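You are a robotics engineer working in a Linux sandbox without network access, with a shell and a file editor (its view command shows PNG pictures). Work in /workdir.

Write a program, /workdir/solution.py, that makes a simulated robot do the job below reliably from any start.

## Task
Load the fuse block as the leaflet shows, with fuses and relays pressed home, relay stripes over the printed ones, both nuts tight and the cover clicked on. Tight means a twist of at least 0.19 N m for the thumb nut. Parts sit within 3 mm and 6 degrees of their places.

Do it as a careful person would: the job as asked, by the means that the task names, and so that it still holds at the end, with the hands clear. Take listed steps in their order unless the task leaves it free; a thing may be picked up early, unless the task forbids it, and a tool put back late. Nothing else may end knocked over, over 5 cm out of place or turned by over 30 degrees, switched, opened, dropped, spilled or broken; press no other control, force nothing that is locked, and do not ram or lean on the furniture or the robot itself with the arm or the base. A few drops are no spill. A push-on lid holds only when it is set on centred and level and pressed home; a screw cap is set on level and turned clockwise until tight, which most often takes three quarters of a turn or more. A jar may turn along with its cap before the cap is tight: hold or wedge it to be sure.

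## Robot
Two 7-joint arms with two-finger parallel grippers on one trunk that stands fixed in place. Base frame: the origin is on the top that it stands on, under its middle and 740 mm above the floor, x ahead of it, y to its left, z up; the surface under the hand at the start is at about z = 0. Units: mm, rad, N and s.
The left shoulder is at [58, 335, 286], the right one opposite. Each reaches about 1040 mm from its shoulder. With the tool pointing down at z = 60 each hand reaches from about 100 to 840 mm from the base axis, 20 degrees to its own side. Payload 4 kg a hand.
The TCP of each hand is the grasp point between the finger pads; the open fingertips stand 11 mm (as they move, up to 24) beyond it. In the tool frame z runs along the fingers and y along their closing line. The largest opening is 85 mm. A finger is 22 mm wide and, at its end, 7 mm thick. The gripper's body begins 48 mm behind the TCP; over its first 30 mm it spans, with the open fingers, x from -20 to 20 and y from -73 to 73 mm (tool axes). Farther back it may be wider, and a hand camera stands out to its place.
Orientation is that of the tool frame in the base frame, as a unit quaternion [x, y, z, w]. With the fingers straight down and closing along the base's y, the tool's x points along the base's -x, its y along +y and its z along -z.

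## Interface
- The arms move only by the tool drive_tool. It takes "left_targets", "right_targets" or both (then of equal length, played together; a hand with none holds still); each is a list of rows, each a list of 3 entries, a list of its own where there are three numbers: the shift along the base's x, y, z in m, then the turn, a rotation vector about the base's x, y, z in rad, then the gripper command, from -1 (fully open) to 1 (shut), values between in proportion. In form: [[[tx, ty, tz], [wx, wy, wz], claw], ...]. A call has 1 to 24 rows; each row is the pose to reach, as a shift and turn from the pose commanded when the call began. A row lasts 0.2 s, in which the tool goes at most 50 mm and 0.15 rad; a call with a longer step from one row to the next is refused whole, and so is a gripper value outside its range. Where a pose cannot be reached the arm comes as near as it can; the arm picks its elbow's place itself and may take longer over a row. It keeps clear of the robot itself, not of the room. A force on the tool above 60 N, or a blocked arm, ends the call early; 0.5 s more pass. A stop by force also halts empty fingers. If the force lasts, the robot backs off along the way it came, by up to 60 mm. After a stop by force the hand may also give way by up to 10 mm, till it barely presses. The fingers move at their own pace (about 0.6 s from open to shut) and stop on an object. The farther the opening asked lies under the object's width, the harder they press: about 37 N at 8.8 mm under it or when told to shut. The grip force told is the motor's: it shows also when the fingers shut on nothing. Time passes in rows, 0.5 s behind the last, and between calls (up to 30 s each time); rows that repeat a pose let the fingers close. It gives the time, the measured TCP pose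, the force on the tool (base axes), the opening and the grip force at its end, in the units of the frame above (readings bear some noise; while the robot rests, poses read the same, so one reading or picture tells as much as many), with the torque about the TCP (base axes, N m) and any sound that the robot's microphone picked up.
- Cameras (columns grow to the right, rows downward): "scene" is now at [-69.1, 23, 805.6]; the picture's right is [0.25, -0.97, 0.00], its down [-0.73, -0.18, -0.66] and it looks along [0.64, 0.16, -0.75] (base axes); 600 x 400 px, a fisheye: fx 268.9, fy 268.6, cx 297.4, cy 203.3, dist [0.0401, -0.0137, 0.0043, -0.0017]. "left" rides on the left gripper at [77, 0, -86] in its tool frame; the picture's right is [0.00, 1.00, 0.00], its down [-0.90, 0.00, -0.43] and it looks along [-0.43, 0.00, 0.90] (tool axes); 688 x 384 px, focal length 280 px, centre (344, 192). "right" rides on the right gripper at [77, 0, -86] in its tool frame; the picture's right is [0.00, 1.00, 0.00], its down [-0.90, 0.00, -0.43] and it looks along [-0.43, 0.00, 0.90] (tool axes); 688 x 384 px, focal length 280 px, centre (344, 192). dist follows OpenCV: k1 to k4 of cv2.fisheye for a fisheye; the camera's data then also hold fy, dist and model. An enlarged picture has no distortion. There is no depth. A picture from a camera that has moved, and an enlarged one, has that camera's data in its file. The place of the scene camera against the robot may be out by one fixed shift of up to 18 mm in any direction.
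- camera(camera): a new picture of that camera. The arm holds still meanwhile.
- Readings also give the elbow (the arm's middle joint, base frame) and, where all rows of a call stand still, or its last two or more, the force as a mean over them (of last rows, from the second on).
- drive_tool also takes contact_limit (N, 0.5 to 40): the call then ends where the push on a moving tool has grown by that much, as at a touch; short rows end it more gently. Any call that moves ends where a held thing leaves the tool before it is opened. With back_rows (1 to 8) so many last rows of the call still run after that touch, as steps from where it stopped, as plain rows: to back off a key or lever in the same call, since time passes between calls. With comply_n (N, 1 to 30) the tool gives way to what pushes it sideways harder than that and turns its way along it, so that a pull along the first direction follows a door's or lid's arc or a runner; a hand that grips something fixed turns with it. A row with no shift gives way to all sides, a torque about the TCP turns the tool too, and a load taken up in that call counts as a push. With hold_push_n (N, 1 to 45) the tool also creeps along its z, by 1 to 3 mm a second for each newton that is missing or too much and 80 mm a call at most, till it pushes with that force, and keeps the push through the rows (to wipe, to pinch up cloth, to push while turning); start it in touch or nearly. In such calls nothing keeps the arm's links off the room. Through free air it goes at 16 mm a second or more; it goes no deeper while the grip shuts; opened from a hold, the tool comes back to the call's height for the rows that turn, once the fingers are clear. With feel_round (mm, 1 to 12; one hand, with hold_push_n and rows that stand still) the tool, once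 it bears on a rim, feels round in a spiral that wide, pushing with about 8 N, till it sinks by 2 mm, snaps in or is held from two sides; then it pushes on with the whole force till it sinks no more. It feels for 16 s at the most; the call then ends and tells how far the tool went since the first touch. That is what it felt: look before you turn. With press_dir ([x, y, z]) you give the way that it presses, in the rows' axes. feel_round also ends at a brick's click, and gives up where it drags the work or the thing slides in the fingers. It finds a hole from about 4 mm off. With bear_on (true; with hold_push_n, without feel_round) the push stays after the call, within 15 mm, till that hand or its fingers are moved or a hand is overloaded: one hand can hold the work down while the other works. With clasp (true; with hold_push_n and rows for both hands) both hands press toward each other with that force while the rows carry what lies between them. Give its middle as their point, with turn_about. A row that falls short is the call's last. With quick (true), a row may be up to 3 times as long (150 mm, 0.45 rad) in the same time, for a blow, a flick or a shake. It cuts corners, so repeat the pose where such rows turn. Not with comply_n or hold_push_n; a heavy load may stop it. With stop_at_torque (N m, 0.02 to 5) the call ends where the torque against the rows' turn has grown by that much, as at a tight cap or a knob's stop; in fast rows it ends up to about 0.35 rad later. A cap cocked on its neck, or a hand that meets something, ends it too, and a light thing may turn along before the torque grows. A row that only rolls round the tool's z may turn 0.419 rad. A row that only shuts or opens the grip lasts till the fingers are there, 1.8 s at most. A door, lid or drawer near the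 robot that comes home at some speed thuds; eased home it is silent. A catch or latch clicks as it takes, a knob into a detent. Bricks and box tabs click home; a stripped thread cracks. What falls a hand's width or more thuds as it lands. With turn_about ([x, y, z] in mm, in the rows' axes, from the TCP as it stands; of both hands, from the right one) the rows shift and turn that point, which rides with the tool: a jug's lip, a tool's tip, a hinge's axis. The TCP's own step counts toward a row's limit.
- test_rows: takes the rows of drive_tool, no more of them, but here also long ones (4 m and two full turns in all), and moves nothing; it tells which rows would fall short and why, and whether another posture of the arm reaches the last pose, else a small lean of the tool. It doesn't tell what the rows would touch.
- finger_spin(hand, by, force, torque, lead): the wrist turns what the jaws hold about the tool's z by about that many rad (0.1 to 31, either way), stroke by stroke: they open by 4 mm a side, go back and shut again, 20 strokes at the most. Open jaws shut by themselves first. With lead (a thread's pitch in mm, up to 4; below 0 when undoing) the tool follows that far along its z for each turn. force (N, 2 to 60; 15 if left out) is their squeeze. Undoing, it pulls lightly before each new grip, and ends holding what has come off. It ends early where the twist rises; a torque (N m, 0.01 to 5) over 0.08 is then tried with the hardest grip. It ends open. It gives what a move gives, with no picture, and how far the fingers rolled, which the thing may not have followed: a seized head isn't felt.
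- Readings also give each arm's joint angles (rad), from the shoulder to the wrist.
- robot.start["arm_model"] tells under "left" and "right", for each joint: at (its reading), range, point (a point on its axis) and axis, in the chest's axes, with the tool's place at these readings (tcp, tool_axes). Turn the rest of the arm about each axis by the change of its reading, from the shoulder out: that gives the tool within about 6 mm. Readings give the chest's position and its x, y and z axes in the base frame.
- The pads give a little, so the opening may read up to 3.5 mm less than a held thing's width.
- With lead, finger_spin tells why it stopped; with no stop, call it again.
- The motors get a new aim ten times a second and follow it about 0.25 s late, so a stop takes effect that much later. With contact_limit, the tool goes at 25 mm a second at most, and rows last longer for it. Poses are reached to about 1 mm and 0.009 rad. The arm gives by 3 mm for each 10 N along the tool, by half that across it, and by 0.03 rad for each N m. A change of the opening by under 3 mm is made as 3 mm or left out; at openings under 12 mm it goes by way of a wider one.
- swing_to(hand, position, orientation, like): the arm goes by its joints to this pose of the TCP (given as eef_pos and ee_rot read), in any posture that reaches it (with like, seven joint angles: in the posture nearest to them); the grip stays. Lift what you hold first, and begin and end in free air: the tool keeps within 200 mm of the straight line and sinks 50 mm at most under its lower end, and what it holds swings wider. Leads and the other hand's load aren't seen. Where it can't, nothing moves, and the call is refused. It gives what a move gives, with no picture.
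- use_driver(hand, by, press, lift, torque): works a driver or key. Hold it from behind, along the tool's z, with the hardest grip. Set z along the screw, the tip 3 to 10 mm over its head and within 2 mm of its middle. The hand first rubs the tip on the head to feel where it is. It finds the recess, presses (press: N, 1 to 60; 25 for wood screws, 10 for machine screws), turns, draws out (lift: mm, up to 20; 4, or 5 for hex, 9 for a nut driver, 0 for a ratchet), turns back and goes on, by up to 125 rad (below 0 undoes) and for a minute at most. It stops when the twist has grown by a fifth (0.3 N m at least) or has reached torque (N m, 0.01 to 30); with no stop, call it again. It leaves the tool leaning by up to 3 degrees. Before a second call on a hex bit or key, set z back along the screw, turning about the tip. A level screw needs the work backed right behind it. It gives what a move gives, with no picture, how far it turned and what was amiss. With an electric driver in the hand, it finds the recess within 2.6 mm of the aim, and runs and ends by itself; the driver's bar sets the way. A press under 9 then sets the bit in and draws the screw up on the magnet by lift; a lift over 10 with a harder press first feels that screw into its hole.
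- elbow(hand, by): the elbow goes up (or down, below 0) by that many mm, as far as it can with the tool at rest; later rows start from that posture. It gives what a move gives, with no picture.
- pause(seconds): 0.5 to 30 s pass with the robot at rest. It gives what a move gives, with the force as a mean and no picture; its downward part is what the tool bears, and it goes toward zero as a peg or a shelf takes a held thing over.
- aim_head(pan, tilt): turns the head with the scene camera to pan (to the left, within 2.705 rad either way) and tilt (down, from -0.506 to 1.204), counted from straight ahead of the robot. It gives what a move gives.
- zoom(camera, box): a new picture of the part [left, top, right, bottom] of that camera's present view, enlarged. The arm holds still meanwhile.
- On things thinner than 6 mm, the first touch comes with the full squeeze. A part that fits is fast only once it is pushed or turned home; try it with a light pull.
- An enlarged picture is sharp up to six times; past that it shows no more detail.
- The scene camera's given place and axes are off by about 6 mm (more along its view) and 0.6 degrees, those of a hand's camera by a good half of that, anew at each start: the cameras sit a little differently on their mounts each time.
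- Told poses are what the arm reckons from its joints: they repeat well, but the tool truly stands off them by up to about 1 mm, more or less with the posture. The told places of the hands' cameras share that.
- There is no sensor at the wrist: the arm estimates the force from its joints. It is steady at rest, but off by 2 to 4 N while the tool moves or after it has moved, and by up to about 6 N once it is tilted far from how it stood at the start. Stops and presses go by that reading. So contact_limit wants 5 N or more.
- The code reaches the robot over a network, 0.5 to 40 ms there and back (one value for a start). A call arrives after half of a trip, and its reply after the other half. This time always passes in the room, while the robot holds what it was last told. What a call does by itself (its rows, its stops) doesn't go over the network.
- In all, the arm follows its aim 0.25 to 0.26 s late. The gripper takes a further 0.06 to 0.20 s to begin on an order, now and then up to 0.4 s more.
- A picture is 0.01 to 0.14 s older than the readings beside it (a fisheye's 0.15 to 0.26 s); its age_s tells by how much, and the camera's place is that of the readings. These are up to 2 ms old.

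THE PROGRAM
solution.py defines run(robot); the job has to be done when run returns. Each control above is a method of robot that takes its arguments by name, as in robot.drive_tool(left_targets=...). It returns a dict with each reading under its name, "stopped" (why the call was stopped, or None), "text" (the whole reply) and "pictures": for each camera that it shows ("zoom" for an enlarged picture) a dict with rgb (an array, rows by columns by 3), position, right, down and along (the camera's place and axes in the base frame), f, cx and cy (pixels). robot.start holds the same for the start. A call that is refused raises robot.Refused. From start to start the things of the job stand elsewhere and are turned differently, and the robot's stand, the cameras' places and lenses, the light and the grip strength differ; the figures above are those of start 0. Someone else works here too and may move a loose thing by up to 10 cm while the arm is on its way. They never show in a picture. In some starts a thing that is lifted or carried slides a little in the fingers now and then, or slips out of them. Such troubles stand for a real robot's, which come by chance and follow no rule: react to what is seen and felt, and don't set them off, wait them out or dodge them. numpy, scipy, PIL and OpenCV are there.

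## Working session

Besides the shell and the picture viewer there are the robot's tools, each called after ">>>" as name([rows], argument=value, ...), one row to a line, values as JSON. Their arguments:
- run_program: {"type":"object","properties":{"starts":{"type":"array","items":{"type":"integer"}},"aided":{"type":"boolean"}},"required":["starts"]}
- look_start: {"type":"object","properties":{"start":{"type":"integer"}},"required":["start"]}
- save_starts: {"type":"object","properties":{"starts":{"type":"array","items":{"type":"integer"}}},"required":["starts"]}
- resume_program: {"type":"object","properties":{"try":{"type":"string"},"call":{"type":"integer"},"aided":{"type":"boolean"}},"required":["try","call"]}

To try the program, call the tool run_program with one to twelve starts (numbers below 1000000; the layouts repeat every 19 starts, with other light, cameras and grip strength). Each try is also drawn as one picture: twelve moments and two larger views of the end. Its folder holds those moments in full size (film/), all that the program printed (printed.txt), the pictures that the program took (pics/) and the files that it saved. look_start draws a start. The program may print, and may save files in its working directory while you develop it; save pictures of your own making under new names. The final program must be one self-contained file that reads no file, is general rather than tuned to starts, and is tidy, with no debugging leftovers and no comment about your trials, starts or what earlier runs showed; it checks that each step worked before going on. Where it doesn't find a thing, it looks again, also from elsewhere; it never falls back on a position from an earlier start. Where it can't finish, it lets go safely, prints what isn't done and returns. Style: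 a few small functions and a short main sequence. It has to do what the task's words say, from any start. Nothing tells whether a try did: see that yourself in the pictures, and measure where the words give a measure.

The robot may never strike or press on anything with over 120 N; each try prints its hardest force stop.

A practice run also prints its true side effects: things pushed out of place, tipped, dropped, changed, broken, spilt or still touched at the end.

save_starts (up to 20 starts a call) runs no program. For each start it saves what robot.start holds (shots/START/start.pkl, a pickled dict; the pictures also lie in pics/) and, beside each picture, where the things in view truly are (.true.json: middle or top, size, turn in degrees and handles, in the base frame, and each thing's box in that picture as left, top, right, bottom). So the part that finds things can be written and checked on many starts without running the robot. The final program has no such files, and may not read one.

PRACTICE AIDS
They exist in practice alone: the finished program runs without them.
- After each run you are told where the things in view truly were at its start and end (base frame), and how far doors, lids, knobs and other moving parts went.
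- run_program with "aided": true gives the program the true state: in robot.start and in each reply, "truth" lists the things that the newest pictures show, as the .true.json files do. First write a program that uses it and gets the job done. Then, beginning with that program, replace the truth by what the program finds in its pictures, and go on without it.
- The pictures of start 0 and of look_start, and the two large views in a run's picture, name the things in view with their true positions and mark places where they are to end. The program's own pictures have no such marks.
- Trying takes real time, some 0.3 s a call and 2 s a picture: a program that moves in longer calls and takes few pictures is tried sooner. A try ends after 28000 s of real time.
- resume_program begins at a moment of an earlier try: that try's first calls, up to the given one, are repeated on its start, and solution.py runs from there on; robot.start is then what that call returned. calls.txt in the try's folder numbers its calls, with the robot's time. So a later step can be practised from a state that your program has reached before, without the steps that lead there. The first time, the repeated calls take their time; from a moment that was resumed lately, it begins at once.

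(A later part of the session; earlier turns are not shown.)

```bash
cd /workdir; cat src/50*
```

```text
# ---------------------------------------------------------------- arms

CAMERA = frame((77, 0, -86), (-0.43, 0, 0.903), Y)    # in the tool frame
PICTURE, FOCAL = np.array([688.0, 384.0]), 280.0
WRIST = 310.0                                         # from the wrist joint to the TCP
ARM_GAP = 24.0                                        # what the robot keeps free round an arm
CRUISE = 105.0                                        # a height above all that stands on the table


def fingertip(opening):
    """How far the fingertips stand beyond the TCP."""
    return np.sqrt(57.15 ** 2 - (opening / 2 - 4.9) ** 2) - 32.6


def finger_solids(opening):
    """The two fingers, in the tool frame."""
    half, tip = opening / 2, fingertip(opening)
    levels = [(11, 7, 0), (11, 15, 12), (13, 22, 40), (19, 40, 70)]
    return [Solid(None, [(i * x, side * (half + y), tip - back) for x, outer, back in part
                         for i in (-1, 1) for y in (1.5, outer)])
            for side in (-1, 1) for part in (levels[:3], levels[2:])]


def hand_balls(opening):
    """Balls (x, y, z, radius) that fill the hand, in the tool frame."""
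    half, tip = opening / 2, fingertip(opening)
    links = [(0, side * y, z, r) for side in (1, -1) for y, z, r in (
        (half + 3, tip - 8, 5), (half + 8, tip - 42, 14), (half * 0.7 + 26, tip - 56, 14),
        (half * 0.3 + 46, -62, 15))]
    body = [(0, 0, z, r) for z, r in ((-72, 30), (-105, 42), (-150, 44), (-200, 46), (-255, 48))]
    fittings = [(83, 0, -98, 23), (-43, 0, -108, 26), (60, 25, -162, 27), (60, -25, -162, 27)]
    return np.array(links + body + fittings, float)


def balls(points, radius):
    return np.column_stack([points, np.full(len(points), float(radius))])


def moved(pose, spheres):
    return np.column_stack([place(pose, spheres[:, :3]), spheres[:, 3]])


def separation(some, others):
    return (cdist(some[:, :3], others[:, :3]) - some[:, 3:] - others[:, 3]).min()


def lowest(spheres):
    return (spheres[:, 2] - spheres[:, 3]).min()


MAST_FOOT = np.array([(0, 0, 20, 52), (0, 0, 65, 42), (50, 0, 103, 31), (10, 0, 100, 34), (-40, 0, 100, 34)])
MAST = np.vstack([MAST_FOOT, balls(np.linspace((0, 0, 120), (-90, 0, 720), 20), 25), (-80, 0, 790, 100)])


class Kinematics:
    """Forward and inverse kinematics of one arm, from the robot's own arm model."""

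    def __init__(self, start, name):
        model = start["arm_model"][name]
        chest = frame(start["chest position"], start["chest axes"][2], np.array(start["chest axes"][0]))
        self.zero, self.range = np.array(model["at"]), np.array(model["range"])
        self.points = place(chest, model["point"])
        self.axes = unit(np.array(model["axis"]) @ chest[:3, :3].T)
        self.tool = chest @ frame(model["tcp"], model["tool_axes"][2], np.array(model["tool_axes"][0]))
        self.foot = self.points[0] * (1, 1, 0)
        self.shoulder = self.foot + Z * self.points[1, 2]

    def forward(self, joints):
        """The tool's pose, and each joint's point and axis."""
        chain, points, axes = np.eye(4), [], []
        for point, axis, angle in zip(self.points, self.axes, joints - self.zero):
            points.append(chain[:3, :3] @ point + chain[:3, 3])
            axes.append(chain[:3, :3] @ axis)
            link = turn(axis * angle)
            link[:3, 3] = point - link[:3, :3] @ point
            chain = chain @ link
        return chain @ self.tool, np.array(points), np.array(axes)

    def solve(self, pose):
        """Joint angles for a tool pose with the elbow up, or None."""
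        out = pose[:3, 3] - WRIST * pose[:3, 2] - self.shoulder
        if not 250 < length(out) < 722:
            return None
        joints, free = np.array([self.axes[0, 2] * bearing(out), 0.5, 0, 1.7, 0, 1, 0]), [0, 1, 3, 4, 5, 6]
        for _ in range(30):
            tool, points, axes = self.forward(joints)
            error = np.append((pose[:3, 3] - tool[:3, 3]) / 300, rotation_between(tool, pose))
            if np.abs(error).max() < 5e-4:
                return self.within_range(joints)
            jacobian = np.vstack([np.cross(axes, tool[:3, 3] - points).T / 300, axes.T])[:, free]
            step = jacobian.T @ np.linalg.solve(jacobian @ jacobian.T + 1e-3 * np.eye(6), error)
            joints[free] += step * min(1, 0.6 / np.abs(step).max())
        return None

    def within_range(self, joints):
        if joints[5] < 0:
            joints = joints * (1, 1, 1, 1, 1, -1, 1) + (0, 0, 0, 0, np.pi, 0, np.pi)
        joints = (joints + np.pi) % (2 * np.pi) - np.pi
        fits = (joints > self.range[:, 0] + 0.04).all() and (joints < self.range[:, 1] - 0.04).all()
        return joints if fits and joints[3] > 0 and joints[5] > 0.15 else None

    def body(self, joints, hand):
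        """Balls that fill the column, the limbs and the hand."""
        tool, points, _ = self.forward(joints)
        column = balls(np.linspace(self.foot, self.shoulder, 9), 48)
        limbs = balls(np.vstack(np.linspace(points[[1, 3]], points[[3, 5]], 8)), 55)
        return column, limbs, moved(tool, hand)


class Hand:
    """Drives one hand along lines and takes its pictures."""

    def __init__(self, robot, name, readings):
        self.robot, self.name, self.readings = robot, name, readings
        self.aim, self.width, self.correction, self.clicks = self.pose, 85.0, np.eye(4), 0
        self.gains = white_balance(robot.start["pictures"][name]["rgb"])

    def reading(self, key):
        return np.array(self.readings[f"{self.name}_{key}"], float)

    @property
    def pose(self):
        return shift(*self.reading("eef_pos")) @ turn(Rotation.from_quat(self.reading("ee_rot")).as_rotvec())

    @property
    def opening(self):
        return float(self.reading("opening"))

    def fingers(self):
        return [(solid, self.pose) for solid in finger_solids(self.opening)]

    def call(self, control, **arguments):
        try:
            reply = getattr(self.robot, control)(**arguments)
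        except self.robot.Refused as refusal:
            raise Refusal(str(refusal)) from refusal
        self.readings.update(reply)
        self.clicks += any("heard" in line and ("snap" in line or "click" in line)
                           for line in reply["text"].splitlines())
        note_call(self, control, reply)  #dev
        return reply

    def play(self, poses, **options):
        """Runs through the poses, a row each. Gives the reply of the last call."""
        claw = float(np.clip(1 - self.width / 42.5, -1, 1))
        for first in range(0, len(poses), 24):
            part = poses[first:first + 24]
            rows = [[((pose - self.aim)[:3, 3] / 1000).round(5).tolist(),
                     rotation_between(self.aim, pose).tolist(), claw] for pose in part]
            reply = self.call("drive_tool", **{self.name + "_targets": rows}, **options)
            distance, angle = gap(part[-1], self.pose)
            if reply["stopped"] or distance > 35 or angle > 0.08:
                self.aim = self.pose
                if reply["stopped"] and not options:
                    raise Trouble(reply["stopped"])
                break
            unloaded = length(self.reading("ft_force")) < 6 and gap(self.aim, part[-1])[0] > 12
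            self.aim = blend(part[-1], self.pose, 0.3 if unloaded else 0)
        return reply

    def line(self, target, step=30.0, swing=0.12, rest=0, **options):
        """A straight move, in rows of at most step mm and swing rad."""
        distance, angle = gap(self.aim, target)
        count = int(max(distance / step, angle / swing)) + 1
        poses = [blend(self.aim, target, (i + 1) / count) for i in range(count)]
        return self.play(poses + [target] * rest, **options)

    def swing(self, pose, joints):
        reply = self.call("swing_to", hand=self.name, position=pose[:3, 3].tolist(), like=joints.tolist(),
                          orientation=Rotation.from_matrix(pose[:3, :3]).as_quat().tolist())
        self.aim = self.pose if reply["stopped"] or gap(pose, self.pose)[0] > 3 else pose
        if reply["stopped"]:
            raise Trouble(reply["stopped"])

    def push(self, force, rows=2, **options):
        """Pushes along the fingers for so many rows."""
        self.play([self.aim] * rows, hold_push_n=force, **options)
        self.aim = self.pose

    def grip(self, width):
        """Sets the fingers and gives the opening that they come to."""
        self.width = min(width, 85.0)
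        self.play([self.aim] * 3)
        return self.opening

    def look(self, point, span):
        """An enlarged picture about the point, some span mm high."""
        q = place(inverse(self.pose @ CAMERA), point)
        half = PICTURE / 2 / np.clip(PICTURE[1] * q[2] / FOCAL / span, 1.0, 6.0)
        middle = np.clip(PICTURE / 2 + FOCAL * q[:2] / q[2], half, PICTURE - half)
        reply = self.call("zoom", camera=self.name, box=np.append(middle - half, middle + half).tolist())
        return View(reply["pictures"]["zoom"], self.gains, self.correction)


class Arm(Hand):
    """A hand that also finds clear ways over the bench."""

    def __init__(self, robot, name, readings):
        super().__init__(robot, name, readings)
        self.kinematics, self.side = Kinematics(robot.start, name), 1 if name == "left" else -1
        self.other, self.room, self.wall, self.load = None, MAST, np.inf, np.zeros((0, 4))
        self.parking = frame((300, self.side * 560, 320), -Z, heading(-0.5 * self.side))
        self.parked = self.kinematics.solve(self.parking)

    @property
    def joints(self):
        return self.reading("joint angles")

    @property
    def shape(self):
        return np.vstack([hand_balls(self.opening), self.load])

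    def clearance(self, joints, shape, rival):
        """The least gap to the room, to its own column and to the other arm in the rival posture."""
        column, limbs, hand = self.kinematics.body(joints, shape)
        *its_arm, its_hand = self.other.kinematics.body(rival, hand_balls(self.other.opening))
        own = np.vstack([limbs, hand])
        return min(separation(own, self.room), separation(hand, np.vstack([column, its_hand])),
                   separation(own, np.vstack(its_arm)) - ARM_GAP, separation(limbs, its_hand) - ARM_GAP,
                   self.wall - (own[:, 0] + own[:, 3]).max())

    def posture(self, pose, shape, rival=None):
        """Joint angles for the pose, or None if it is out of reach or in the way of something."""
        joints = self.kinematics.solve(pose)
        rival = self.other.parked if rival is None else rival
        return joints if joints is not None and self.clearance(joints, shape, rival) > 4 else None

    def reaches(self, pose, shape):
        """Whether it can come down to the pose from above."""
        return all(self.posture(each, shape) is not None for each in (pose, raised(pose, shape)))

    def route(self, goal):
        """Joint angles that lead from here to the goal's, high over the table and clear of all."""
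        shape, ends, rival = self.shape, np.array([self.joints, goal]), self.other.joints
        least = min(20, *(self.clearance(joints, shape, rival) - 2 for joints in ends))
        floor = min(CRUISE, *(lowest(self.kinematics.body(joints, shape)[2]) for joints in ends)) - 15

        def clear(joints):
            return (lowest(self.kinematics.body(joints, shape)[2]) > floor
                    and self.clearance(joints, shape, rival) > least)

        for between in detours(ends):
            if all(self.kinematics.within_range(joints) is not None and clear(joints) for joints in between):
                stops = [ends[0], *between, goal]
                if all(clear(joints) for joints in joint_path(stops, 0.05)):
                    return joint_path(stops, np.array([1, 1, 1.5, 1, 1.5, 1.5, 7]))
        raise Trouble("no clear way")

    def travel(self, pose):
        """Goes to the pose: straight up, on by the joints, and straight down."""
        goal = self.kinematics.solve(raised(pose, self.shape))
        if goal is None:
            raise Trouble("out of reach")
        if lowest(moved(self.pose, self.shape)) < CRUISE - 8:
            self.line(raised(self.aim, self.shape), step=20)
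        for joints in self.route(goal):
            try:
                self.swing(self.kinematics.forward(joints)[0], joints)
            except Refusal:
                note("swing refused")  #dev
                for between in joint_path([self.joints, joints], 0.2):
                    self.line(self.kinematics.forward(between)[0])
        self.line(pose)
        if gap(self.pose, pose)[0] > 6:
            raise Trouble("the arm fell short")

    def park(self):
        if gap(self.pose, self.parking)[0] > 10:
            self.travel(self.parking)

    def viewpoint(self, target, distance, slants=(5, 20, 35), side=None):
        """A pose from which the camera sees the target: near to this posture, or from that side."""
        for slant in slants:
            options = []
            for azimuth in np.arange(0, 360, 30) * DEG:
                back = heading(azimuth) * np.sin(slant * DEG) + Z * np.cos(slant * DEG)
                pose = frame(target + distance * back, -back, np.cross(heading(azimuth), Z)) @ inverse(CAMERA)
                joints = self.posture(pose, self.shape)
                if joints is not None:
                    cost = length(joints - self.joints) if side is None else -np.cos(azimuth - side)
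                    options.append((cost, azimuth, pose))
            if options:
                return min(options)[2]
        return None


def raised(pose, shape, height=CRUISE):
    """The pose, lifted till all of the hand is at that height at least."""
    return shift(z=max(0.0, height - lowest(moved(pose, shape)))) @ pose


def detours(ends):
    """Postures to go by between two ends: none, then higher ones, then ever farther ones at random."""
    yield []
    chance = np.random.default_rng(0)
    for size in np.linspace(0.15, 0.8, 200):
        up = size * np.array([0, -1, 0, 0, 0, 1, 0])
        aside = chance.normal(size=7) * (1, 0.5, 0, 1, 0, 0.5, 0) * (size - 0.15) * 2
        near = ends + up + aside
        yield from (near[:1], near[1:], near)


def joint_path(stops, step):
    """Postures along the stops, without the first, at most a step apart."""
    return np.vstack([np.linspace(a, b, int(np.abs((b - a) / step).max()) + 2)[1:]
                      for a, b in zip(stops, stops[1:])])
```

```bash
cd /workdir; cat src/60* src/70*
```

```text
# ---------------------------------------------------------------- the bench

BENCH_MAP = Grid((-60, -620), (720, 620), 1.5)
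LEAFLET_SLOPE = heading(0) * np.cos(55 * DEG) + Z * np.sin(55 * DEG)
PERCHES = (9, 22)                                     # levels of a part stuck in a rack, or lying on one
Sighting = namedtuple("Sighting", "pose top level")


class Bench:
    """The robot, and what it knows of the bench."""

    def __init__(self, robot):
        readings = dict(robot.start)
        self.robot, self.arms = robot, [Arm(robot, name, readings) for name in ("left", "right")]
        self.arms[0].other, self.arms[1].other = self.arms[::-1]
        self.gains, self.offset = white_balance(robot.start["pictures"]["scene"]["rgb"]), np.zeros(3)
        self.block, self.seated, self.placed, self.blocked = None, [], {}, []
        self.off_limits = self.top = self.space = self.answers = None
        robot.aim_head(pan=0, tilt=1.1)
        picture = robot.camera(camera="scene")["pictures"]["scene"]
        self.boxes = [fisheye_box(picture, list(product((-20, 300, 660), sides, [0])))
                      for sides in ((-30, 600), (-600, 30))]

    def loaded(self, but=None):
        """The solids of the parts on the block, each with its pose."""
        return [each for step in self.placed if step is not but for each in step.kind.screens(self.block @ step.home)]

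    def park(self):
        for arm in self.arms:
            with suppress(Trouble):
                arm.park()
        for arm in self.arms:
            arm.park()

    def survey(self):
        """Maps the table with the head camera. Gives the block as that camera sees it."""
        self.park()
        pictures = [self.robot.zoom(camera="scene", box=each)["pictures"]["zoom"] for each in self.boxes]
        views = [View({**each, "position": each["position"] + self.offset}, self.gains) for each in pictures]
        if not self.placed:
            self.find_furniture(views)
        seen = self.find_block(views)
        self.block = levelled(seen)
        self.top = self.top_view(views, BENCH_MAP, self.loaded())
        bare = (self.top.blur(self.top.layer("bare"), 7) > 0.1).astype(np.uint8)
        self.space, self.answers = cv2.distanceTransform(bare, cv2.DIST_L2, 3) * BENCH_MAP.cell, {}
        note_survey(self, views)  #dev
        return seen

    def find_block(self, views):
        if self.block is not None:
            pose, quality = self.search_block(views, self.block, 110, range(-12, 13, 4), self.loaded())
            if quality > 0.45:
                return pose
        pose, quality = self.search_block(views, shift(320), 420, range(0, 360, 5), [])
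        if quality < 0.35:
            raise Trouble("the block is not in sight")
        return pose

    def search_block(self, views, guess, reach, angles, screens):
        """The block's pose and the quality of its fit."""
        top = self.top_view(views, square(guess[:3, 3], reach + 140, 2.0), level=20)
        best = top.search(BLOCK, [guess @ spin(angle) for angle in angles], reach)[0].pose
        return fit_block(views, best, screens, np.zeros(3), 8)

    def find_furniture(self, views):
        """Finds the green table, the wall behind it, and the white leaflets that lean back from it."""
        self.off_limits = np.zeros(BENCH_MAP.shape, bool)
        top = self.top_view(views, BENCH_MAP, [] if self.block is None else [(BLOCK[0], self.block)])
        x = BENCH_MAP.points(0)[..., 0]
        green = opened(top.blur(top.layer("table"), 5) > 0.1, (13, 13))
        wall = np.percentile((green * x).max(1), 90) - 6
        leaflets = opened(np.maximum.accumulate((top.layer("white") > 0.2) & (x > wall - 280), 1), (41, 1))
        table = np.zeros(BENCH_MAP.shape, np.uint8)
        paint(table, cv2.convexHull(np.argwhere(green)[:, ::-1].astype(np.float32))[:, 0], 1)
        table[[0, -1]] = table[:, 0] = 0
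        self.off_limits = (table == 0) | (top.blur(leaflets, 6) > 0.01) | (x > wall - 40)
        feet = [BENCH_MAP.point((leaflets[row].argmax(), row)) for row in range(0, len(x), 8) if leaflets[row].any()]
        sheets = [foot + up * LEAFLET_SLOPE for foot in feet if foot[0] < wall - 20 for up in range(0, 310, 12)]
        for arm in self.arms:
            arm.room, arm.wall = np.vstack([MAST, balls(np.reshape(sheets, (-1, 3)), 3)]), wall

    def top_view(self, views, grid, screens=(), level=6):
        """A top view in which the robot, the screens and all that is off limits are blanked out."""
        top = TopView(views, grid, level)
        blank = BENCH_MAP.read(self.off_limits, grid.points(0)).astype(np.uint8)
        for solid, pose in screens:
            paint(blank, top.shadow(solid, pose), 1)
        bodies = [arm.kinematics.body(arm.joints, arm.shape) for arm in self.arms]
        for *centre, radius in np.vstack([MAST_FOOT, *(body[0] for body in bodies),
                                          *(body[1] + (0, 0, 0, 14) for body in bodies)]):
            if centre[2] < top.eye[2] - 3 * radius:
                paint(blank, top.shadow(BALL, shift(*centre) @ np.diag([radius] * 3 + [1])), 1)
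        top.hide(blank > 0)
        return top

    def calibrate(self):
        """Finds each camera's error on its mount, from the block."""
        seen = self.survey()
        blocks = []
        for arm in self.arms:
            middle, sightings = place(self.block, (0, 0, 20)), []
            for angle, slant in ((-115, 25), (0, 25), (115, 25), (60, 5), (-60, 5), (180, 15)):
                side = bearing(middle - arm.kinematics.foot) + angle * DEG
                spot = arm.viewpoint(middle, 250, (slant, 40), side)
                if spot is not None and len(sightings) < 4:
                    arm.travel(spot)
                    view = arm.look(middle, 190)
                    pose, quality = self.search_block([view], self.block, 45, (-3, 0, 3), arm.fingers())
                    note("calibration view", arm.name, quality)  #dev
                    sightings += [(view, pose)] * int(quality > 0.6)
            if len(sightings) < 3:
                raise Trouble("the hand cameras could not be calibrated")
            arm.correction, block = calibrate(sightings)
            blocks.append(block[:3, 3])
            arm.park()
        self.offset += np.mean(blocks, 0) - seen[:3, 3]
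        self.block[:3, 3] = np.mean(blocks, 0)
        note("calibrated", blocks, self.offset)  #dev


def fisheye_box(picture, points):
    """The part of the head camera's picture that holds these points."""
    q = View(picture).local(points)
    pixels = unit(q[:, :2]) * np.arctan2(length(q[:, :2]), q[:, 2])[:, None] * picture["f"]
    return (np.append(pixels.min(0), pixels.max(0)) + (picture["cx"], picture["cy"]) * 2).tolist()


def opened(mask, size):
    """The mask without its parts that are smaller than so many rows and columns."""
    return cv2.morphologyEx(mask.astype(np.uint8), cv2.MORPH_OPEN, np.ones(size)) > 0


def levelled(pose):
    return shift(*pose[:2, 3]) @ turn(Z * bearing(pose[:, 0]))


def fit_block(views, guess, screens, about, depth=3):
    axes = shift(*place(guess, about))
    pose, _ = fit(BLOCK, guess, views, (3, 3, depth, 0.5, 0.5, 1.5), axes, screens, step=4)
    return fit(BLOCK, pose, views, (1, 1, depth / 3, 0.3, 0.3, 0.4), axes, screens, step=4)


# ---------------------------------------------------------------- finding loose parts

def lying(kind, point, fineness):
    """The poses in which a part may lie at the point, turned by so many mm at its rim."""
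    angles = np.arange(0, 360, 2 * fineness / kind.size / DEG)
    return [resting(kind.solids, up, point, angle) for up in kind.rests for angle in angles]


def spots(kind, top):
    """Where the top view may show a part of this kind, likeliest first."""
    colour, clear = top.layer(kind.solids[0].colour) + 0.5 * top.seen, 0.3 + top.blur(top.layer("table") > 0, 60)
    response = (top.blur(colour, kind.size / 5 + 6) - top.blur(colour, 3 * kind.size)) * clear
    found = []
    while len(found) < 10 and response.max() > 0.2:
        cell = cv2.minMaxLoc(response)[3]
        cv2.circle(response, cell, int(0.8 * kind.size / top.grid.cell), 0, -1)
        match = top.search(kind.solids, lying(kind, top.grid.point(cell), 9), 0.35 * kind.size)[0]
        if match.share > 0.1:
            found.append((match.score * clear[cell[::-1]], place(match.pose, kind.middle) * (1, 1, 0)))
    found.sort(key=lambda each: -each[0])
    note("spots", *["%d@%d,%d" % (m[0], *m[1][:2]) for m in found[:6]])  #dev
    return [point for _, point in found[:5]]


def look_at(bench, point, distance, span):
    """Brings the best placed hand camera over the point. Gives the arm and its view."""
    for arm in sorted(bench.arms, key=lambda arm: abs(length(point - arm.kinematics.foot) - 380)):
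        spot = arm.viewpoint(point, distance)
        if spot is not None:
            with suppress(Trouble):
                arm.other.park()
                arm.width = 85
                arm.travel(spot)
                return arm, arm.look(point, span)
    return None, None


def recognise(kind, view, top, point):
    """The part's best match on the point's level, and the quality of its fit."""
    fits = []
    for match in top.search(kind.solids, lying(kind, point, 3.5), 15 + kind.size / 4)[:6]:
        spread = (1.5, 1.5, 3, 2, 2, 200 / kind.size) if point[2] else (1.5, 1.5, 0.3, 0.5, 0.5, 200 / kind.size)
        pose, quality = fit(kind.solids, match.pose, [view], spread)
        fits.append((top.search(kind.solids, [pose], 0)[0], quality))
    return max(fits, key=lambda each: each[0].score * each[1])


def examine(bench, kind, point):
    """Looks closely for a part near the point, on the table or up on something. Gives the sighting, or None."""
    arm, view = look_at(bench, point, 210 + kind.size / 2, 100 + kind.size)
    if arm is None:
        return None
    top = bench.top_view([view], square(point, 70 + kind.size / 2), arm.fingers() + bench.loaded())
    match, quality = recognise(kind, view, top, point)
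    level, middle = 0, place(match.pose, kind.middle)
    if top.grid.read(top.blur(top.layer("table") > 0, 1.8 * kind.size), middle) < 0.35:
        for height in PERCHES:
            other, its = recognise(kind, view, top, middle + (view.eye - middle) * height / view.eye[2]
                                   - middle[2] * (1 - height / view.eye[2]) * Z)
            if its * other.share > quality * match.share:
                match, quality, level = other, its, height
    note_fit("examine", kind, match.pose, view, quality, match.score, match.share, level)  #dev
    return Sighting(match.pose, top, level) if quality > (0.65 if level else 0.5) and match.share > 0.35 else None


def sightings(bench, kind):
    """The loose parts of a kind: first those that the head sees, then those that a sweep finds."""
    def sweep():
        yield bench.top
        points = [np.array([x, y, 0]) for x in (170, 420) for y in (-460, -230, 0, 230, 460)]
        seen = bench.top.blur(bench.top.seen | bench.off_limits, 200)
        for point in sorted(points, key=lambda point: BENCH_MAP.read(seen, point)):
            arm, view = look_at(bench, point, 330, 450)
            if arm is not None:
                yield bench.top_view([view], square(point, 260, 1.5), arm.fingers() + bench.loaded())

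    tried = []
    for top in sweep():
        for point in spots(kind, top):
            if all(length(point - earlier) > 15 for earlier in tried):
                tried.append(point)
                sighting = examine(bench, kind, point)
                if sighting:
                    yield sighting


# ---------------------------------------------------------------- choosing grips

Grip = namedtuple("Grip", "tool width")               # the tool's pose in the part's frame
Plan = namedtuple("Plan", "arm pose grip margin landing level")
STROKE = 26.0                                         # degrees either way that keep the fingers off the link
FINGER = 11.0                                         # half the width of a finger


def upward(pose):
    """The part's axis that points up."""
    index = np.abs(pose[2, :3]).argmax()
    return np.eye(3)[index] * np.sign(pose[2, index])


def tumbles(kind, up):
    """How many quarter turns a part needs before a hand, or two, can take it for seating."""
    return max(0, 1 - up[2] - (kind.tips > 10))


def pinch(kind, up, across, flip, lean=0.0, shared=False):
    """A grip from above. A shared one leaves the part's top end to the other hand."""
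    along, sine = np.cross(across, up), np.sin(lean * DEG)
    heights, sides = kind.corners @ up, kind.corners @ across
    level = kind.tips if up[2] > 0 else (kind.solids[0].corners @ up).max() - 14
    level = max(level, heights.min() + 1 + FINGER * abs(sine))
    centre = Z * (kind.tips - FINGER - 4) if shared else kind.middle
    tip = up * level + across * (sides.min() + sides.max()) / 2 + along * (centre @ along - 16 * sine)
    z = -up * np.cos(lean * DEG) - along * sine
    return Grip(frame(tip - z * fingertip(np.ptp(sides)), z, flip * along), np.ptp(sides))


def laden(kind, grip):
    """Balls that fill the open hand and the part in it."""
    return np.vstack([hand_balls(min(grip.width + 12, 85)), balls(place(inverse(grip.tool), kind.corners), 0)])


def seating(bench, arm, step, grip):
    """The turn on its seat at which the arm can seat a part in this grip, or None."""
    tools = {angle: bench.block @ step.seat @ spin(angle) @ grip.tool for angle in step.kind.turns if angle % 180 == 0}
    options = [angle for angle, tool in tools.items() if arm.reaches(tool, laden(step.kind, grip))]
    return min(options, key=lambda angle: abs(arm.kinematics.solve(tools[angle])[6]), default=None)


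def free_spots(bench, near, radius):
    """Points on the table: first the near ones with so much bare table all round, then tighter ones."""
    points = Grid((80, -500), (560, 520), 30).points(0).reshape(-1, 3)
    lack = np.maximum(radius - BENCH_MAP.read(bench.space, points), 0)
    return points[np.argsort(length(points - near) + 30 * lack)]


def takes(bench, arm, step, giver):
    """The arm's grips for seating a part that it gets from the giver's grip, the better view first."""
    grips = [pinch(step.kind, Z, Y, flip) for flip in (1, -1)]
    grips.sort(key=lambda grip: -grip.tool[:3, 0] @ giver[:3, 2])
    return [grip for grip in grips if seating(bench, arm, step, grip) is not None]


def meeting(bench, arm, step, grip, near):
    """A pose of the part, over bare table if it can be, at which the other hand can take it."""
    hands = frame(np.zeros(3), grip.tool[:3, 2] - Z, grip.tool[:3, 2] + Z)
    points = free_spots(bench, near, 60)
    for take in takes(bench, arm.other, step, grip.tool):
        for point, angle in product([*points[:60:2], *points[60::5]], (0, 30, -30)):
            pose = frame(point + 130 * Z, -Z, heading((angle - 90 * arm.side) * DEG)) @ inverse(hands)
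            joints = arm.posture(pose @ grip.tool, laden(step.kind, grip))
            if joints is not None and all(
                    arm.other.posture(pose @ shift(z=back) @ take.tool, hand_balls(take.width + 14), joints)
                    is not None for back in (0, 50)):
                return pose
    return None


def direct_grips(kind, pose):
    """Grips that lead to the seat without putting the part down, each with the part's pose."""
    up = upward(pose)
    if up[2] > 0:
        return [(pose @ spin(angle), pinch(kind, up, Y, flip))
                for angle in kind.turns if angle < 180 for flip in (1, -1)]
    if tumbles(kind, up) == 0:
        return [(pose, pinch(kind, up, np.cross(Z, up), flip, shared=True)) for flip in (1, -1)]
    return []


def leads_on(bench, arm, step, pose, grip):
    """Whether the arm can take the part so, and it or the other arm can then seat it."""
    key = arm.name, grip.tool.round(2).tobytes()
    if key not in bench.answers:
        way = seating(bench, arm, step, grip) if upward(pose)[2] > 0 else meeting(bench, arm, step, grip, pose[:3, 3])
        bench.answers[key] = way is not None
    return bench.answers[key] and arm.reaches(pose @ grip.tool, laden(step.kind, grip))


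def landing(bench, arm, step, pose, grip):
    """A pose on bare table where the arm can put the part for a better grip, or None."""
    kind, shape, now = step.kind, laden(step.kind, grip), tumbles(step.kind, upward(pose))
    ups = [up for up in (X, Y, Z, -X, -Y, -Z)
           if up @ grip.tool[:3, 2] < -0.68 and tumbles(kind, up) < max(now, 1)]
    for up, point, angle in product(ups, free_spots(bench, pose[:3, 3], 50)[:120:2], range(0, 360, 45)):
        spot = resting(kind.solids, up, point, angle)
        low = np.array([ball[:3] for ball in moved(spot @ grip.tool, shape) if ball[2] - ball[3] < 50])
        if BENCH_MAP.read(bench.space, low).min() > 20 and arm.reaches(spot @ grip.tool, shape) and (
                tumbles(kind, up) or any(leads_on(bench, taker, step, *each)
                                         for taker in bench.arms for each in direct_grips(kind, spot))):
            return spot
    return None


def crowding(kind, sighting, tool, opening):
    """The area of other things under the open fingers."""
    top = sighting.top
    taken = (~top.seen if sighting.level else top.layer("bare") < 0.01).astype(np.uint8)
    own, fingers = np.zeros_like(taken), np.zeros_like(taken)
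    for solid in kind.solids:
        paint(own, top.shadow(solid, sighting.pose), 1)
    for side in (-1, 1):
        corners = place(tool, [(x, side * (opening / 2 + y), fingertip(opening) - back)
                               for x in (-FINGER, FINGER) for y, back in ((0, 0), (8, 0), (0, 12), (14, 12))])
        corners = corners[corners[:, 2] < corners[:, 2].min() + 11] if corners[:, 2].min() > 12 else corners
        paint(fingers, cv2.convexHull(top.grid.pixels(corners).astype(np.float32))[:, 0], 1)
    return (taken & fingers & (1 - cv2.dilate(own, np.ones((5, 5))))).sum() * top.grid.cell ** 2


def plans(bench, step, sighting, tolerance):
    """Ways to take the part, best first: straight to its seat, or by way of a better place."""
    kind, up = step.kind, upward(sighting.pose)

    def roomy(options):
        for (pose, grip), margin in product(options, (6, 3)):
            tool = pose @ grip.tool
            untried = all(gap(tool, other)[0] > 8 or gap(tool, other)[1] > 0.3 for other in bench.blocked)
            if untried and grip.width < 76 and crowding(kind, sighting, tool, grip.width + 2 * margin) <= tolerance:
                yield pose, grip, margin

    arms = sorted(bench.arms, key=lambda arm: length(sighting.pose[:3, 3] - arm.kinematics.foot))
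    for arm, (pose, grip, margin) in product(arms, roomy(direct_grips(kind, sighting.pose))):
        if leads_on(bench, arm, step, pose, grip):
            yield Plan(arm, pose, grip, margin, None, sighting.level)
    for lean in (0, 15, -15, 30, -30, 45, -45):
        options = [(sighting.pose, pinch(kind, up, across, flip, lean))
                   for across in (Y, X, Z) if across @ up == 0 for flip in (1, -1)]
        for arm, (pose, grip, margin) in product(arms, roomy(options)):
            if arm.reaches(pose @ grip.tool, laden(kind, grip)):
                spot = landing(bench, arm, step, pose, grip)
                if spot is not None:
                    yield Plan(arm, pose, grip, margin, spot, sighting.level)


def choose(bench, step):
    """A plan for fetching the step's part: with the fingers well clear of other things, if it can be."""
    loose = sum(each.kind is step.kind and each not in bench.placed for stage in STAGES for each in stage)
    seen = []
    for sighting in islice(sightings(bench, step.kind), loose):
        seen.append(sighting)
        for plan in plans(bench, step, sighting, 15):
            return plan
    for tolerance, sighting in product((50, 120, 300), seen):
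        for plan in plans(bench, step, sighting, tolerance):
            return plan
    bench.blocked.clear()
    raise Trouble("the part cannot be taken" if seen else "the part is not in sight")


def on_nut(step, flip, angle=0.0, lift=0.0):
    """The tool's pose for turning a nut, in the block's frame. It is set off a little from the link's body."""
    away = np.sign(step.seat[0, 3] - np.mean(STUDS, 0)[0])
    return step.seat @ spin(angle) @ shift(3 * away, 0, lift - 4) @ pinch(NUT, Z, Y, flip).tool


def teamwork(bench, step):
    """The arm that is to turn a nut, its flip, and the pose in which the other hand holds the block down."""
    for arm, flip in product(sorted(bench.arms, key=lambda arm: -arm.side * bench.block[1, 0]), (-1, 1)):
        strokes = [arm.posture(bench.block @ on_nut(step, flip, angle, lift), hand_balls(36))
                   for angle, lift in ((-STROKE - 5, 0), (0, 0), (STROKE + 5, 0), (0, 70))]
        if any(joints is None for joints in strokes) or np.ptp(strokes, axis=0).max() > 1.5:
            continue
        for lean, azimuth, roll in product((30, 15), (180, 140, 220), (0, 180, 90, 270)):
            z = -heading(azimuth * DEG) * np.sin(lean * DEG) - Z * np.cos(lean * DEG)
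            hold = bench.block @ frame((*SOCKETS[0], 60) - z * fingertip(0), z, X) @ spin(roll)
            if all(arm.other.posture(pose, hand_balls(0) + (0, 0, 0, 10), joints) is not None
                   for joints in strokes for pose in (shift(z=-10) @ hold, shift(z=50) @ hold)):
                return arm, flip, hold
    raise Trouble("the nut is out of reach")
```

```bash
cd /workdir; cat src/80* src/90*
```

```text
# ---------------------------------------------------------------- handling parts

Placing = namedtuple("Placing", "arm above clicks")   # the tool's pose over the seat; clicks heard before


def squeeze(arm, kind, grip):
    """Shuts the fingers on a part with full force."""
    if abs(arm.grip(grip.width - 12) - grip.width) > 4:
        raise Trouble("the fingers missed the part")
    arm.load = balls(place(inverse(grip.tool), kind.corners), 0)


def release(arm, width, away=50.0):
    """Opens the fingers a little and draws them back."""
    arm.grip(width + 11)
    arm.load = arm.load[:0]
    arm.line(arm.aim @ shift(z=-away))


def measure(kind, guess, views, spread, axes=None, screens=()):
    """A part's pose from close views, and the quality of the fit."""
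    axes = shift(*place(guess, kind.middle)) @ (np.eye(4) if axes is None else nudged(axes, -axes[:3, 3]))
    pose, _ = fit(kind.solids, guess, views, spread, axes, screens)
    return fit(kind.solids, pose, views, np.array(spread) / 2, axes, screens)


def pick(bench, kind, plan):
    """Takes a resting part and lifts it."""
    arm, grip = plan.arm, plan.grip
    arm.other.park()
    arm.width = grip.width + 2 * plan.margin
    arm.travel(shift(z=55) @ plan.pose @ grip.tool)
    middle, yaw = place(plan.pose, kind.middle), 120 / kind.size
    views = [arm.look(middle, 50 + kind.size)]
    pose, quality = measure(kind, plan.pose, views, (2.5, 2.5, 0.5, 0.3, 0.3, yaw), None, arm.fingers())
    if plan.level or quality < 0.55:
        screens = arm.fingers()
        arm.line(shift(z=15) @ arm.aim @ shift(x=-40))
        views.append(arm.look(middle, 50 + kind.size))
        pose, quality = measure(kind, plan.pose, views, (3, 3, 5, 2 * yaw, 2 * yaw, yaw), None, screens)
    note_fit("pick", kind, pose, views[0], quality, len(views), pose[2, :3])  #dev
    if quality < 0.45:
        raise Trouble("the part is no longer there")
    goal = pose @ grip.tool
    arm.line(shift(z=42) @ goal)
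    bench.blocked.append(goal)
    arm.line(goal, step=5, contact_limit=8)
    if gap(arm.pose, goal)[0] > 3.5:
        raise Trouble("the fingers came down on something")
    squeeze(arm, kind, grip)
    bench.blocked.pop()
    arm.line(raised(arm.aim, arm.shape), step=20)


def put_down(arm, tool):
    """Lowers the held part on to the table."""
    arm.travel(shift(z=20) @ tool)
    arm.line(shift(z=-1) @ tool, step=2, contact_limit=6)
    arm.grip(arm.opening + 12)
    arm.load = arm.load[:0]
    arm.line(shift(z=50) @ arm.aim)


def in_hand(kind, tool, grip, views, screens, depth=2.5):
    """Where a held part truly is: it may have slid or tipped between the pads."""
    best = (None, -1.0)
    for tip, slide in product((0, 14, -14), (0, 6, -6)):
        guess = tool @ shift(x=slide, z=15) @ turn(Y * tip * DEG) @ shift(z=-15) @ inverse(grip.tool)
        spread = (2.5, 1.5, depth, 0.7, 70 / kind.size, 0.7)
        pose, quality = measure(kind, guess, views, spread, tool, screens)
        best = max(best, (pose, quality - 0.1 * bool(tip)), key=lambda each: each[1])
        if best[1] > 0.7:
            break
    note_fit("in hand", kind, best[0], views[0], best[1], (grip.tool @ inverse(tool) @ best[0]), screens=screens)  #dev
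    if best[1] < 0.35:
        raise Trouble("the part is not where it should be in the fingers")
    return best[0]


def by_stripe(pose, view):
    """The relay's pose, turned so that its stripe lies on the white."""
    stripe = np.linspace((-11, 10.5, 26), (11, 10.5, 26), 12)
    return max((pose @ spin(angle) for angle in (0, 90, 180, 270)),
               key=lambda each: np.median(sample(view.rgb, view.project(place(each, stripe))[None])))


def hand_over(bench, giver, step, grip):
    """Passes a lying part to the other hand, which takes it by its top. Gives that hand's grip."""
    taker, kind = giver.other, step.kind
    pose = meeting(bench, giver, step, grip, giver.pose[:3, 3])
    if pose is None:
        raise Trouble("the hands cannot meet")
    giver.travel(pose @ grip.tool)
    options = [take for take in takes(bench, taker, step, grip.tool)
               if taker.posture(pose @ take.tool, hand_balls(take.width + 14), giver.joints) is not None]
    if not options:
        raise Trouble("the hands cannot meet")
    take = options[0]
    taker.width = take.width + 14
    taker.travel(pose @ shift(z=45) @ take.tool)
    views = [taker.look(place(pose, kind.middle), 80)]
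    screens = giver.fingers() + taker.fingers()
    taker.line(taker.aim @ shift(x=-45))
    views.append(taker.look(place(pose, kind.middle), 80))
    pose = in_hand(kind, giver.pose, grip, views, screens)
    if kind is RELAY:
        pose = by_stripe(pose, views[0])
    taker.line(pose @ shift(z=45) @ take.tool)
    taker.line(pose @ shift(z=25) @ take.tool)
    taker.line(pose @ take.tool, step=5, contact_limit=8)
    if gap(taker.pose, pose @ take.tool)[0] > 4:
        taker.line(pose @ shift(z=45) @ take.tool)
        raise Trouble("the hands touched")
    squeeze(taker, kind, take)
    release(giver, grip.width)
    giver.park()
    return take


def sight_seat(bench, arm, step, part):
    """Looks at the seat, with the step's part at that pose, and measures the block anew. Gives the view."""
    point = step.seat[:3, 3]
    screens = bench.loaded(step) + arm.fingers() + arm.other.fingers() + step.kind.screens(part)
    view = arm.look(place(bench.block @ step.seat, step.kind.middle), 90 + step.kind.size)
    fits = [fit_block([view], bench.block, screens, point)]
    if fits[0][1] < 0.75:
        fits.append(bench.search_block([view], bench.block, 40, range(-9, 10, 3), screens))
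    pose, quality = max(fits, key=lambda each: each[1])
    note_block(bench, pose, view, quality, screens)  #dev
    if quality < 0.45:
        raise Trouble("the block is no longer there")
    bench.block = shift(*place(pose, point) - place(levelled(pose), point)) @ levelled(pose)
    return view


def take_aim(bench, arm, step, grip, on_rim=False):
    """Measures the block and the held part in one picture. Gives the grip as it truly is.

    One picture cannot tell how deep the part sits in the fingers; resting on the rim does.
    """
    view = sight_seat(bench, arm, step, arm.pose @ inverse(grip.tool))
    if on_rim:
        error = (arm.pose @ inverse(grip.tool) - bench.block @ step.seat)[2, 3] - step.kind.rim
        grip = Grip(shift(z=np.clip(error, -3, 6)) @ grip.tool, grip.width)
    part = in_hand(step.kind, arm.pose, grip, [view], arm.fingers(), 0.1 if on_rim else 0.8)
    return Grip(inverse(part) @ arm.pose, grip.width)


def height_over(arm, goal):
    return (arm.pose - goal)[2, 3]


def press(arm, force, sways=()):
    """Pushes the held part down till it clicks, or up to the force; then sways it by so many mm in turn.

    Under load the arm gives sideways, which would tip the part, so each step steers the tool back.
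    """
    line, clicks = arm.pose, arm.clicks

    def step(sway):
        aside = ((line @ shift(x=sway) - arm.pose)[:3, 3] + 0.3 * arm.reading("ft_force")) * (1, 1, 0)
        down = np.clip(0.5 * (force + 2 - arm.reading("ft_force")[2]), -1, 3)
        arm.play([nudged(arm.aim, aside - down * Z)] * 2)
        note("  step", sway, (arm.pose - line)[:3, 3], arm.reading("ft_force"), (arm.aim - line)[:3, 3], arm.clicks - clicks)  #dev

    for _ in range(12):
        if arm.clicks == clicks and arm.reading("ft_force")[2] < force:
            step(0)
    for sway in sways:
        if arm.clicks == clicks:
            step(sway)
    arm.line(nudged(arm.aim, (arm.pose - arm.aim)[:3, 3]))


def goes_in(arm, kind, goal, start):
    """Lowers the part from the start height till it bears a light push. Tells whether it is past the rim."""
    arm.line(shift(z=start) @ goal, step=4, rest=1)
    arm.line(shift(z=-3) @ goal, step=2, contact_limit=6)
    touch = height_over(arm, goal)
    if touch > 2:
        arm.push(11)
    note("touch", touch, (arm.pose - goal)[:3, 3], arm.reading("ft_force"))  #dev
    return height_over(arm, goal) < max(kind.rim * 0.55, min(touch, kind.rim + 2) - 2.5)


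def insert(bench, arm, step, grip, seat):
    """Brings the held part over its seat and lowers it in, feeling round if it must."""
    kind = step.kind
    hover = 58 - seat[2, 3] - kind.corners[:, 2].min()
    arm.travel(shift(z=hover) @ bench.block @ seat @ grip.tool)
    for _ in range(4):
        grip = take_aim(bench, arm, step, grip)
        goal = bench.block @ seat @ grip.tool
        arm.line(shift(z=hover) @ goal)
        if goes_in(arm, kind, goal, min(kind.rim + 14, hover)):
            return
        grip = take_aim(bench, arm, step, grip, on_rim=True)
        goal = bench.block @ seat @ grip.tool
        arm.line(shift(z=5) @ arm.aim, step=3)
        if goes_in(arm, kind, goal, height_over(arm, goal)):
            return
        arm.push(11, feel_round=3)
        note("felt", (arm.pose - goal)[:3, 3], arm.reading("ft_force"))  #dev
        if height_over(arm, goal) < kind.rim * 0.55 and length((arm.pose - goal)[:2, 3]) < 5:
            return
        arm.line(shift(z=hover - height_over(arm, goal)) @ arm.aim, step=8)
    raise Trouble("the part does not go in")


def seat_height(bench, arm, step):
    """How far above its seat the step's part is seen to sit."""
    view = sight_seat(bench, arm, step, bench.block @ step.seat)
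    seat = bench.block @ step.seat
    screens = bench.loaded(step) + arm.fingers() + [(solid, bench.block) for solid in BLOCK[:2]]
    pose, quality = measure(step.kind, seat, [view], (0.1, 0.1, 3, 0.1, 0.1, 0.1), None, screens)
    note_fit("seated", step.kind, pose, view, quality, inverse(seat) @ pose, screens=screens)  #dev
    if quality < 0.4:
        del bench.placed[step]
        raise Trouble("the part is not in its seat")
    return (pose - seat)[2, 3]


def seat_part(bench, arm, step, grip):
    """Seats the held part, presses it till it clicks, and lets go of it."""
    angle, clicks = seating(bench, arm, step, grip), arm.clicks
    if angle is None:
        raise Trouble("the seat is out of reach")
    insert(bench, arm, step, grip, step.seat @ spin(angle))
    bench.placed[step] = Placing(arm, shift(z=45) @ step.seat @ spin(angle) @ grip.tool, clicks)
    arm.load = arm.load[:0]
    for rows in (3, 8):
        if step.kind.press and arm.clicks == clicks:
            arm.push(step.kind.press, rows)
    note("pressed", arm.clicks - clicks, (inverse(bench.block @ step.seat) @ arm.pose @ inverse(grip.tool))[:3, 3], arm.reading("ft_force"))  #dev
    release(arm, grip.width, 45)


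def tamp(bench, arm, step):
    """Presses a part down with the shut fingertips."""
    above, width = arm.aim, arm.width
    top = place(bench.block @ step.seat, Z * (step.kind.corners[:, 2].max() + fingertip(0)))
    arm.grip(0)
    arm.line(nudged(above, top + 14 * Z - above[:3, 3]))
    arm.line(shift(z=-17) @ arm.aim, step=2, contact_limit=6)
    arm.push(step.kind.press + 10, 10)
    arm.line(above)
    arm.grip(width)


def finish(bench, step):
    """Checks a placed part by sight, and presses or screws it down as far as it needs."""
    arm, above, clicks = bench.placed[step]
    if gap(arm.pose, bench.block @ above)[0] > 25:
        arm.width = np.ptp(step.kind.corners[:, 1]) + 11
        arm.travel(bench.block @ above)
    height = seat_height(bench, arm, step)
    if step.kind is NUT and height < 3:
        return tighten(bench, step)
    if step.kind.press and (height > 2 or arm.clicks == clicks):
        tamp(bench, arm, step)
        height = seat_height(bench, arm, step)
    if height > (1.8 if step.kind.press and arm.clicks == clicks else 2.5):
        raise Trouble("the part is not home")


def stroke(arm, block, step, flip):
    """Turns a nut by one stroke while pushing on it. Tells whether the pads slid on it."""
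    arm.line(block @ on_nut(step, flip, STROKE), step=6, swing=0.14)
    if arm.grip(14) < 21:
        raise Trouble("the fingers missed the nut")
    arm.line(block @ on_nut(step, flip, STROKE, -6))
    before = arm.pose
    push = arm.reading("ft_force")[2]  #dev
    arm.line(block @ on_nut(step, flip, -STROKE, -6), swing=0.07, rest=1)
    sunk = -height_over(arm, before)
    note("stroke", sunk, height_over(arm, arm.aim), push, arm.reading("ft_force"), arm.reading("moment")[2], arm.other.reading("ft_force"))  #dev
    arm.grip(35)
    return sunk > 1.5


def tighten(bench, step):
    """Screws a nut down while the other hand holds the block.

    The pads slide on the nut only at a twist well over the one asked for, and as they slide the
    hand's push makes it sink. The nut is tight when they do so time after time and it is seen to be down.
    """
    arm, flip, hold = teamwork(bench, step)
    arm.other.park()
    arm.width, arm.other.width = 35, 0
    arm.travel(bench.block @ on_nut(step, flip, 0, 45))
    arm.other.travel(hold)
    arm.other.push(25, 8, press_dir=[0, 0, -1], bear_on=True)
    note("holder", arm.other.name, flip, arm.other.pose[:3, 3] - hold[:3, 3], arm.other.reading("ft_force"))  #dev
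    block, slid = shift(), 0
    for _ in range(16):
        arm.line(bench.block @ on_nut(step, flip, 0, 40))
        height = seat_height(bench, arm, step)
        if slid >= 3 and height < -4.5:
            arm.other.line(shift(z=40) @ arm.other.aim)
            return
        block = bench.block if gap(block @ step.seat, bench.block @ step.seat)[0] > 3.5 else block
        arm.line(block @ on_nut(step, flip, STROKE, 25))
        for _ in range(6):
            slid = slid + 1 if stroke(arm, block, step, flip) else 0
        arm.line(shift(z=25) @ arm.aim)
    raise Trouble("the nut does not come tight")


# ---------------------------------------------------------------- the sequence

def attempt(bench, step):
    """Fetches and seats one part. Tells whether it is in; it may only have got to a better place."""
    bench.survey()
    if step not in bench.placed:
        plan = choose(bench, step)
        note_plan(step, plan)  #dev
        arm, grip = plan.arm, plan.grip
        pick(bench, step.kind, plan)
        if plan.landing is not None:
            put_down(arm, plan.landing @ grip.tool)
            return False
        if upward(plan.pose)[2] < 1:
            arm, grip = arm.other, hand_over(bench, arm, step, grip)
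        seat_part(bench, arm, step, grip)
    finish(bench, step)
    return True


def lay_down(bench, arm):
    """Lays what the hand holds on bare table."""
    shape, room = arm.shape, max(50, length(arm.load[:, :2]).max() + 10)
    for point, angle in product(free_spots(bench, arm.aim[:3, 3], room), range(0, 360, 45)):
        tool = raised(frame(point - 50 * Z, -Z, heading(angle * DEG)), shape, 0)
        if arm.reaches(tool, shape):
            return put_down(arm, tool)


def let_go(bench):
    """Frees the hands, an empty one first, and parks them."""
    for arm in sorted(bench.arms, key=lambda arm: len(arm.load)):
        with suppress(Trouble):
            if len(arm.load) and arm.opening > arm.width + 5:
                lay_down(bench, arm)
            elif gap(arm.pose, arm.parking)[0] > 10:
                release(arm, arm.opening, 40)
            arm.park()


def complete(bench, stage):
    """Does the steps of a stage in turn, and comes back to those that fail. Tells whether all are done."""
    for step, _ in product(stage * 2, range(6)):
        if _ > 3: continue  #dev
        try:
            if step not in bench.seated and attempt(bench, step):
                bench.seated.append(step)
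        except Trouble as trouble:
            print(f"{step.name}: {trouble}")
            let_go(bench)
    return True  #dev
    return all(step in bench.seated for step in stage)


def run(robot):
    bench = Bench(robot)
    try:
        bench.calibrate()
        all(complete(bench, stage) for stage in STAGES)
    except Trouble as trouble:
        print(trouble)
    let_go(bench)
    missing = [step.name for stage in STAGES for step in stage if step not in bench.seated]
    print("Not done: " + ", ".join(missing) if missing else "The fuse block is loaded.")
```

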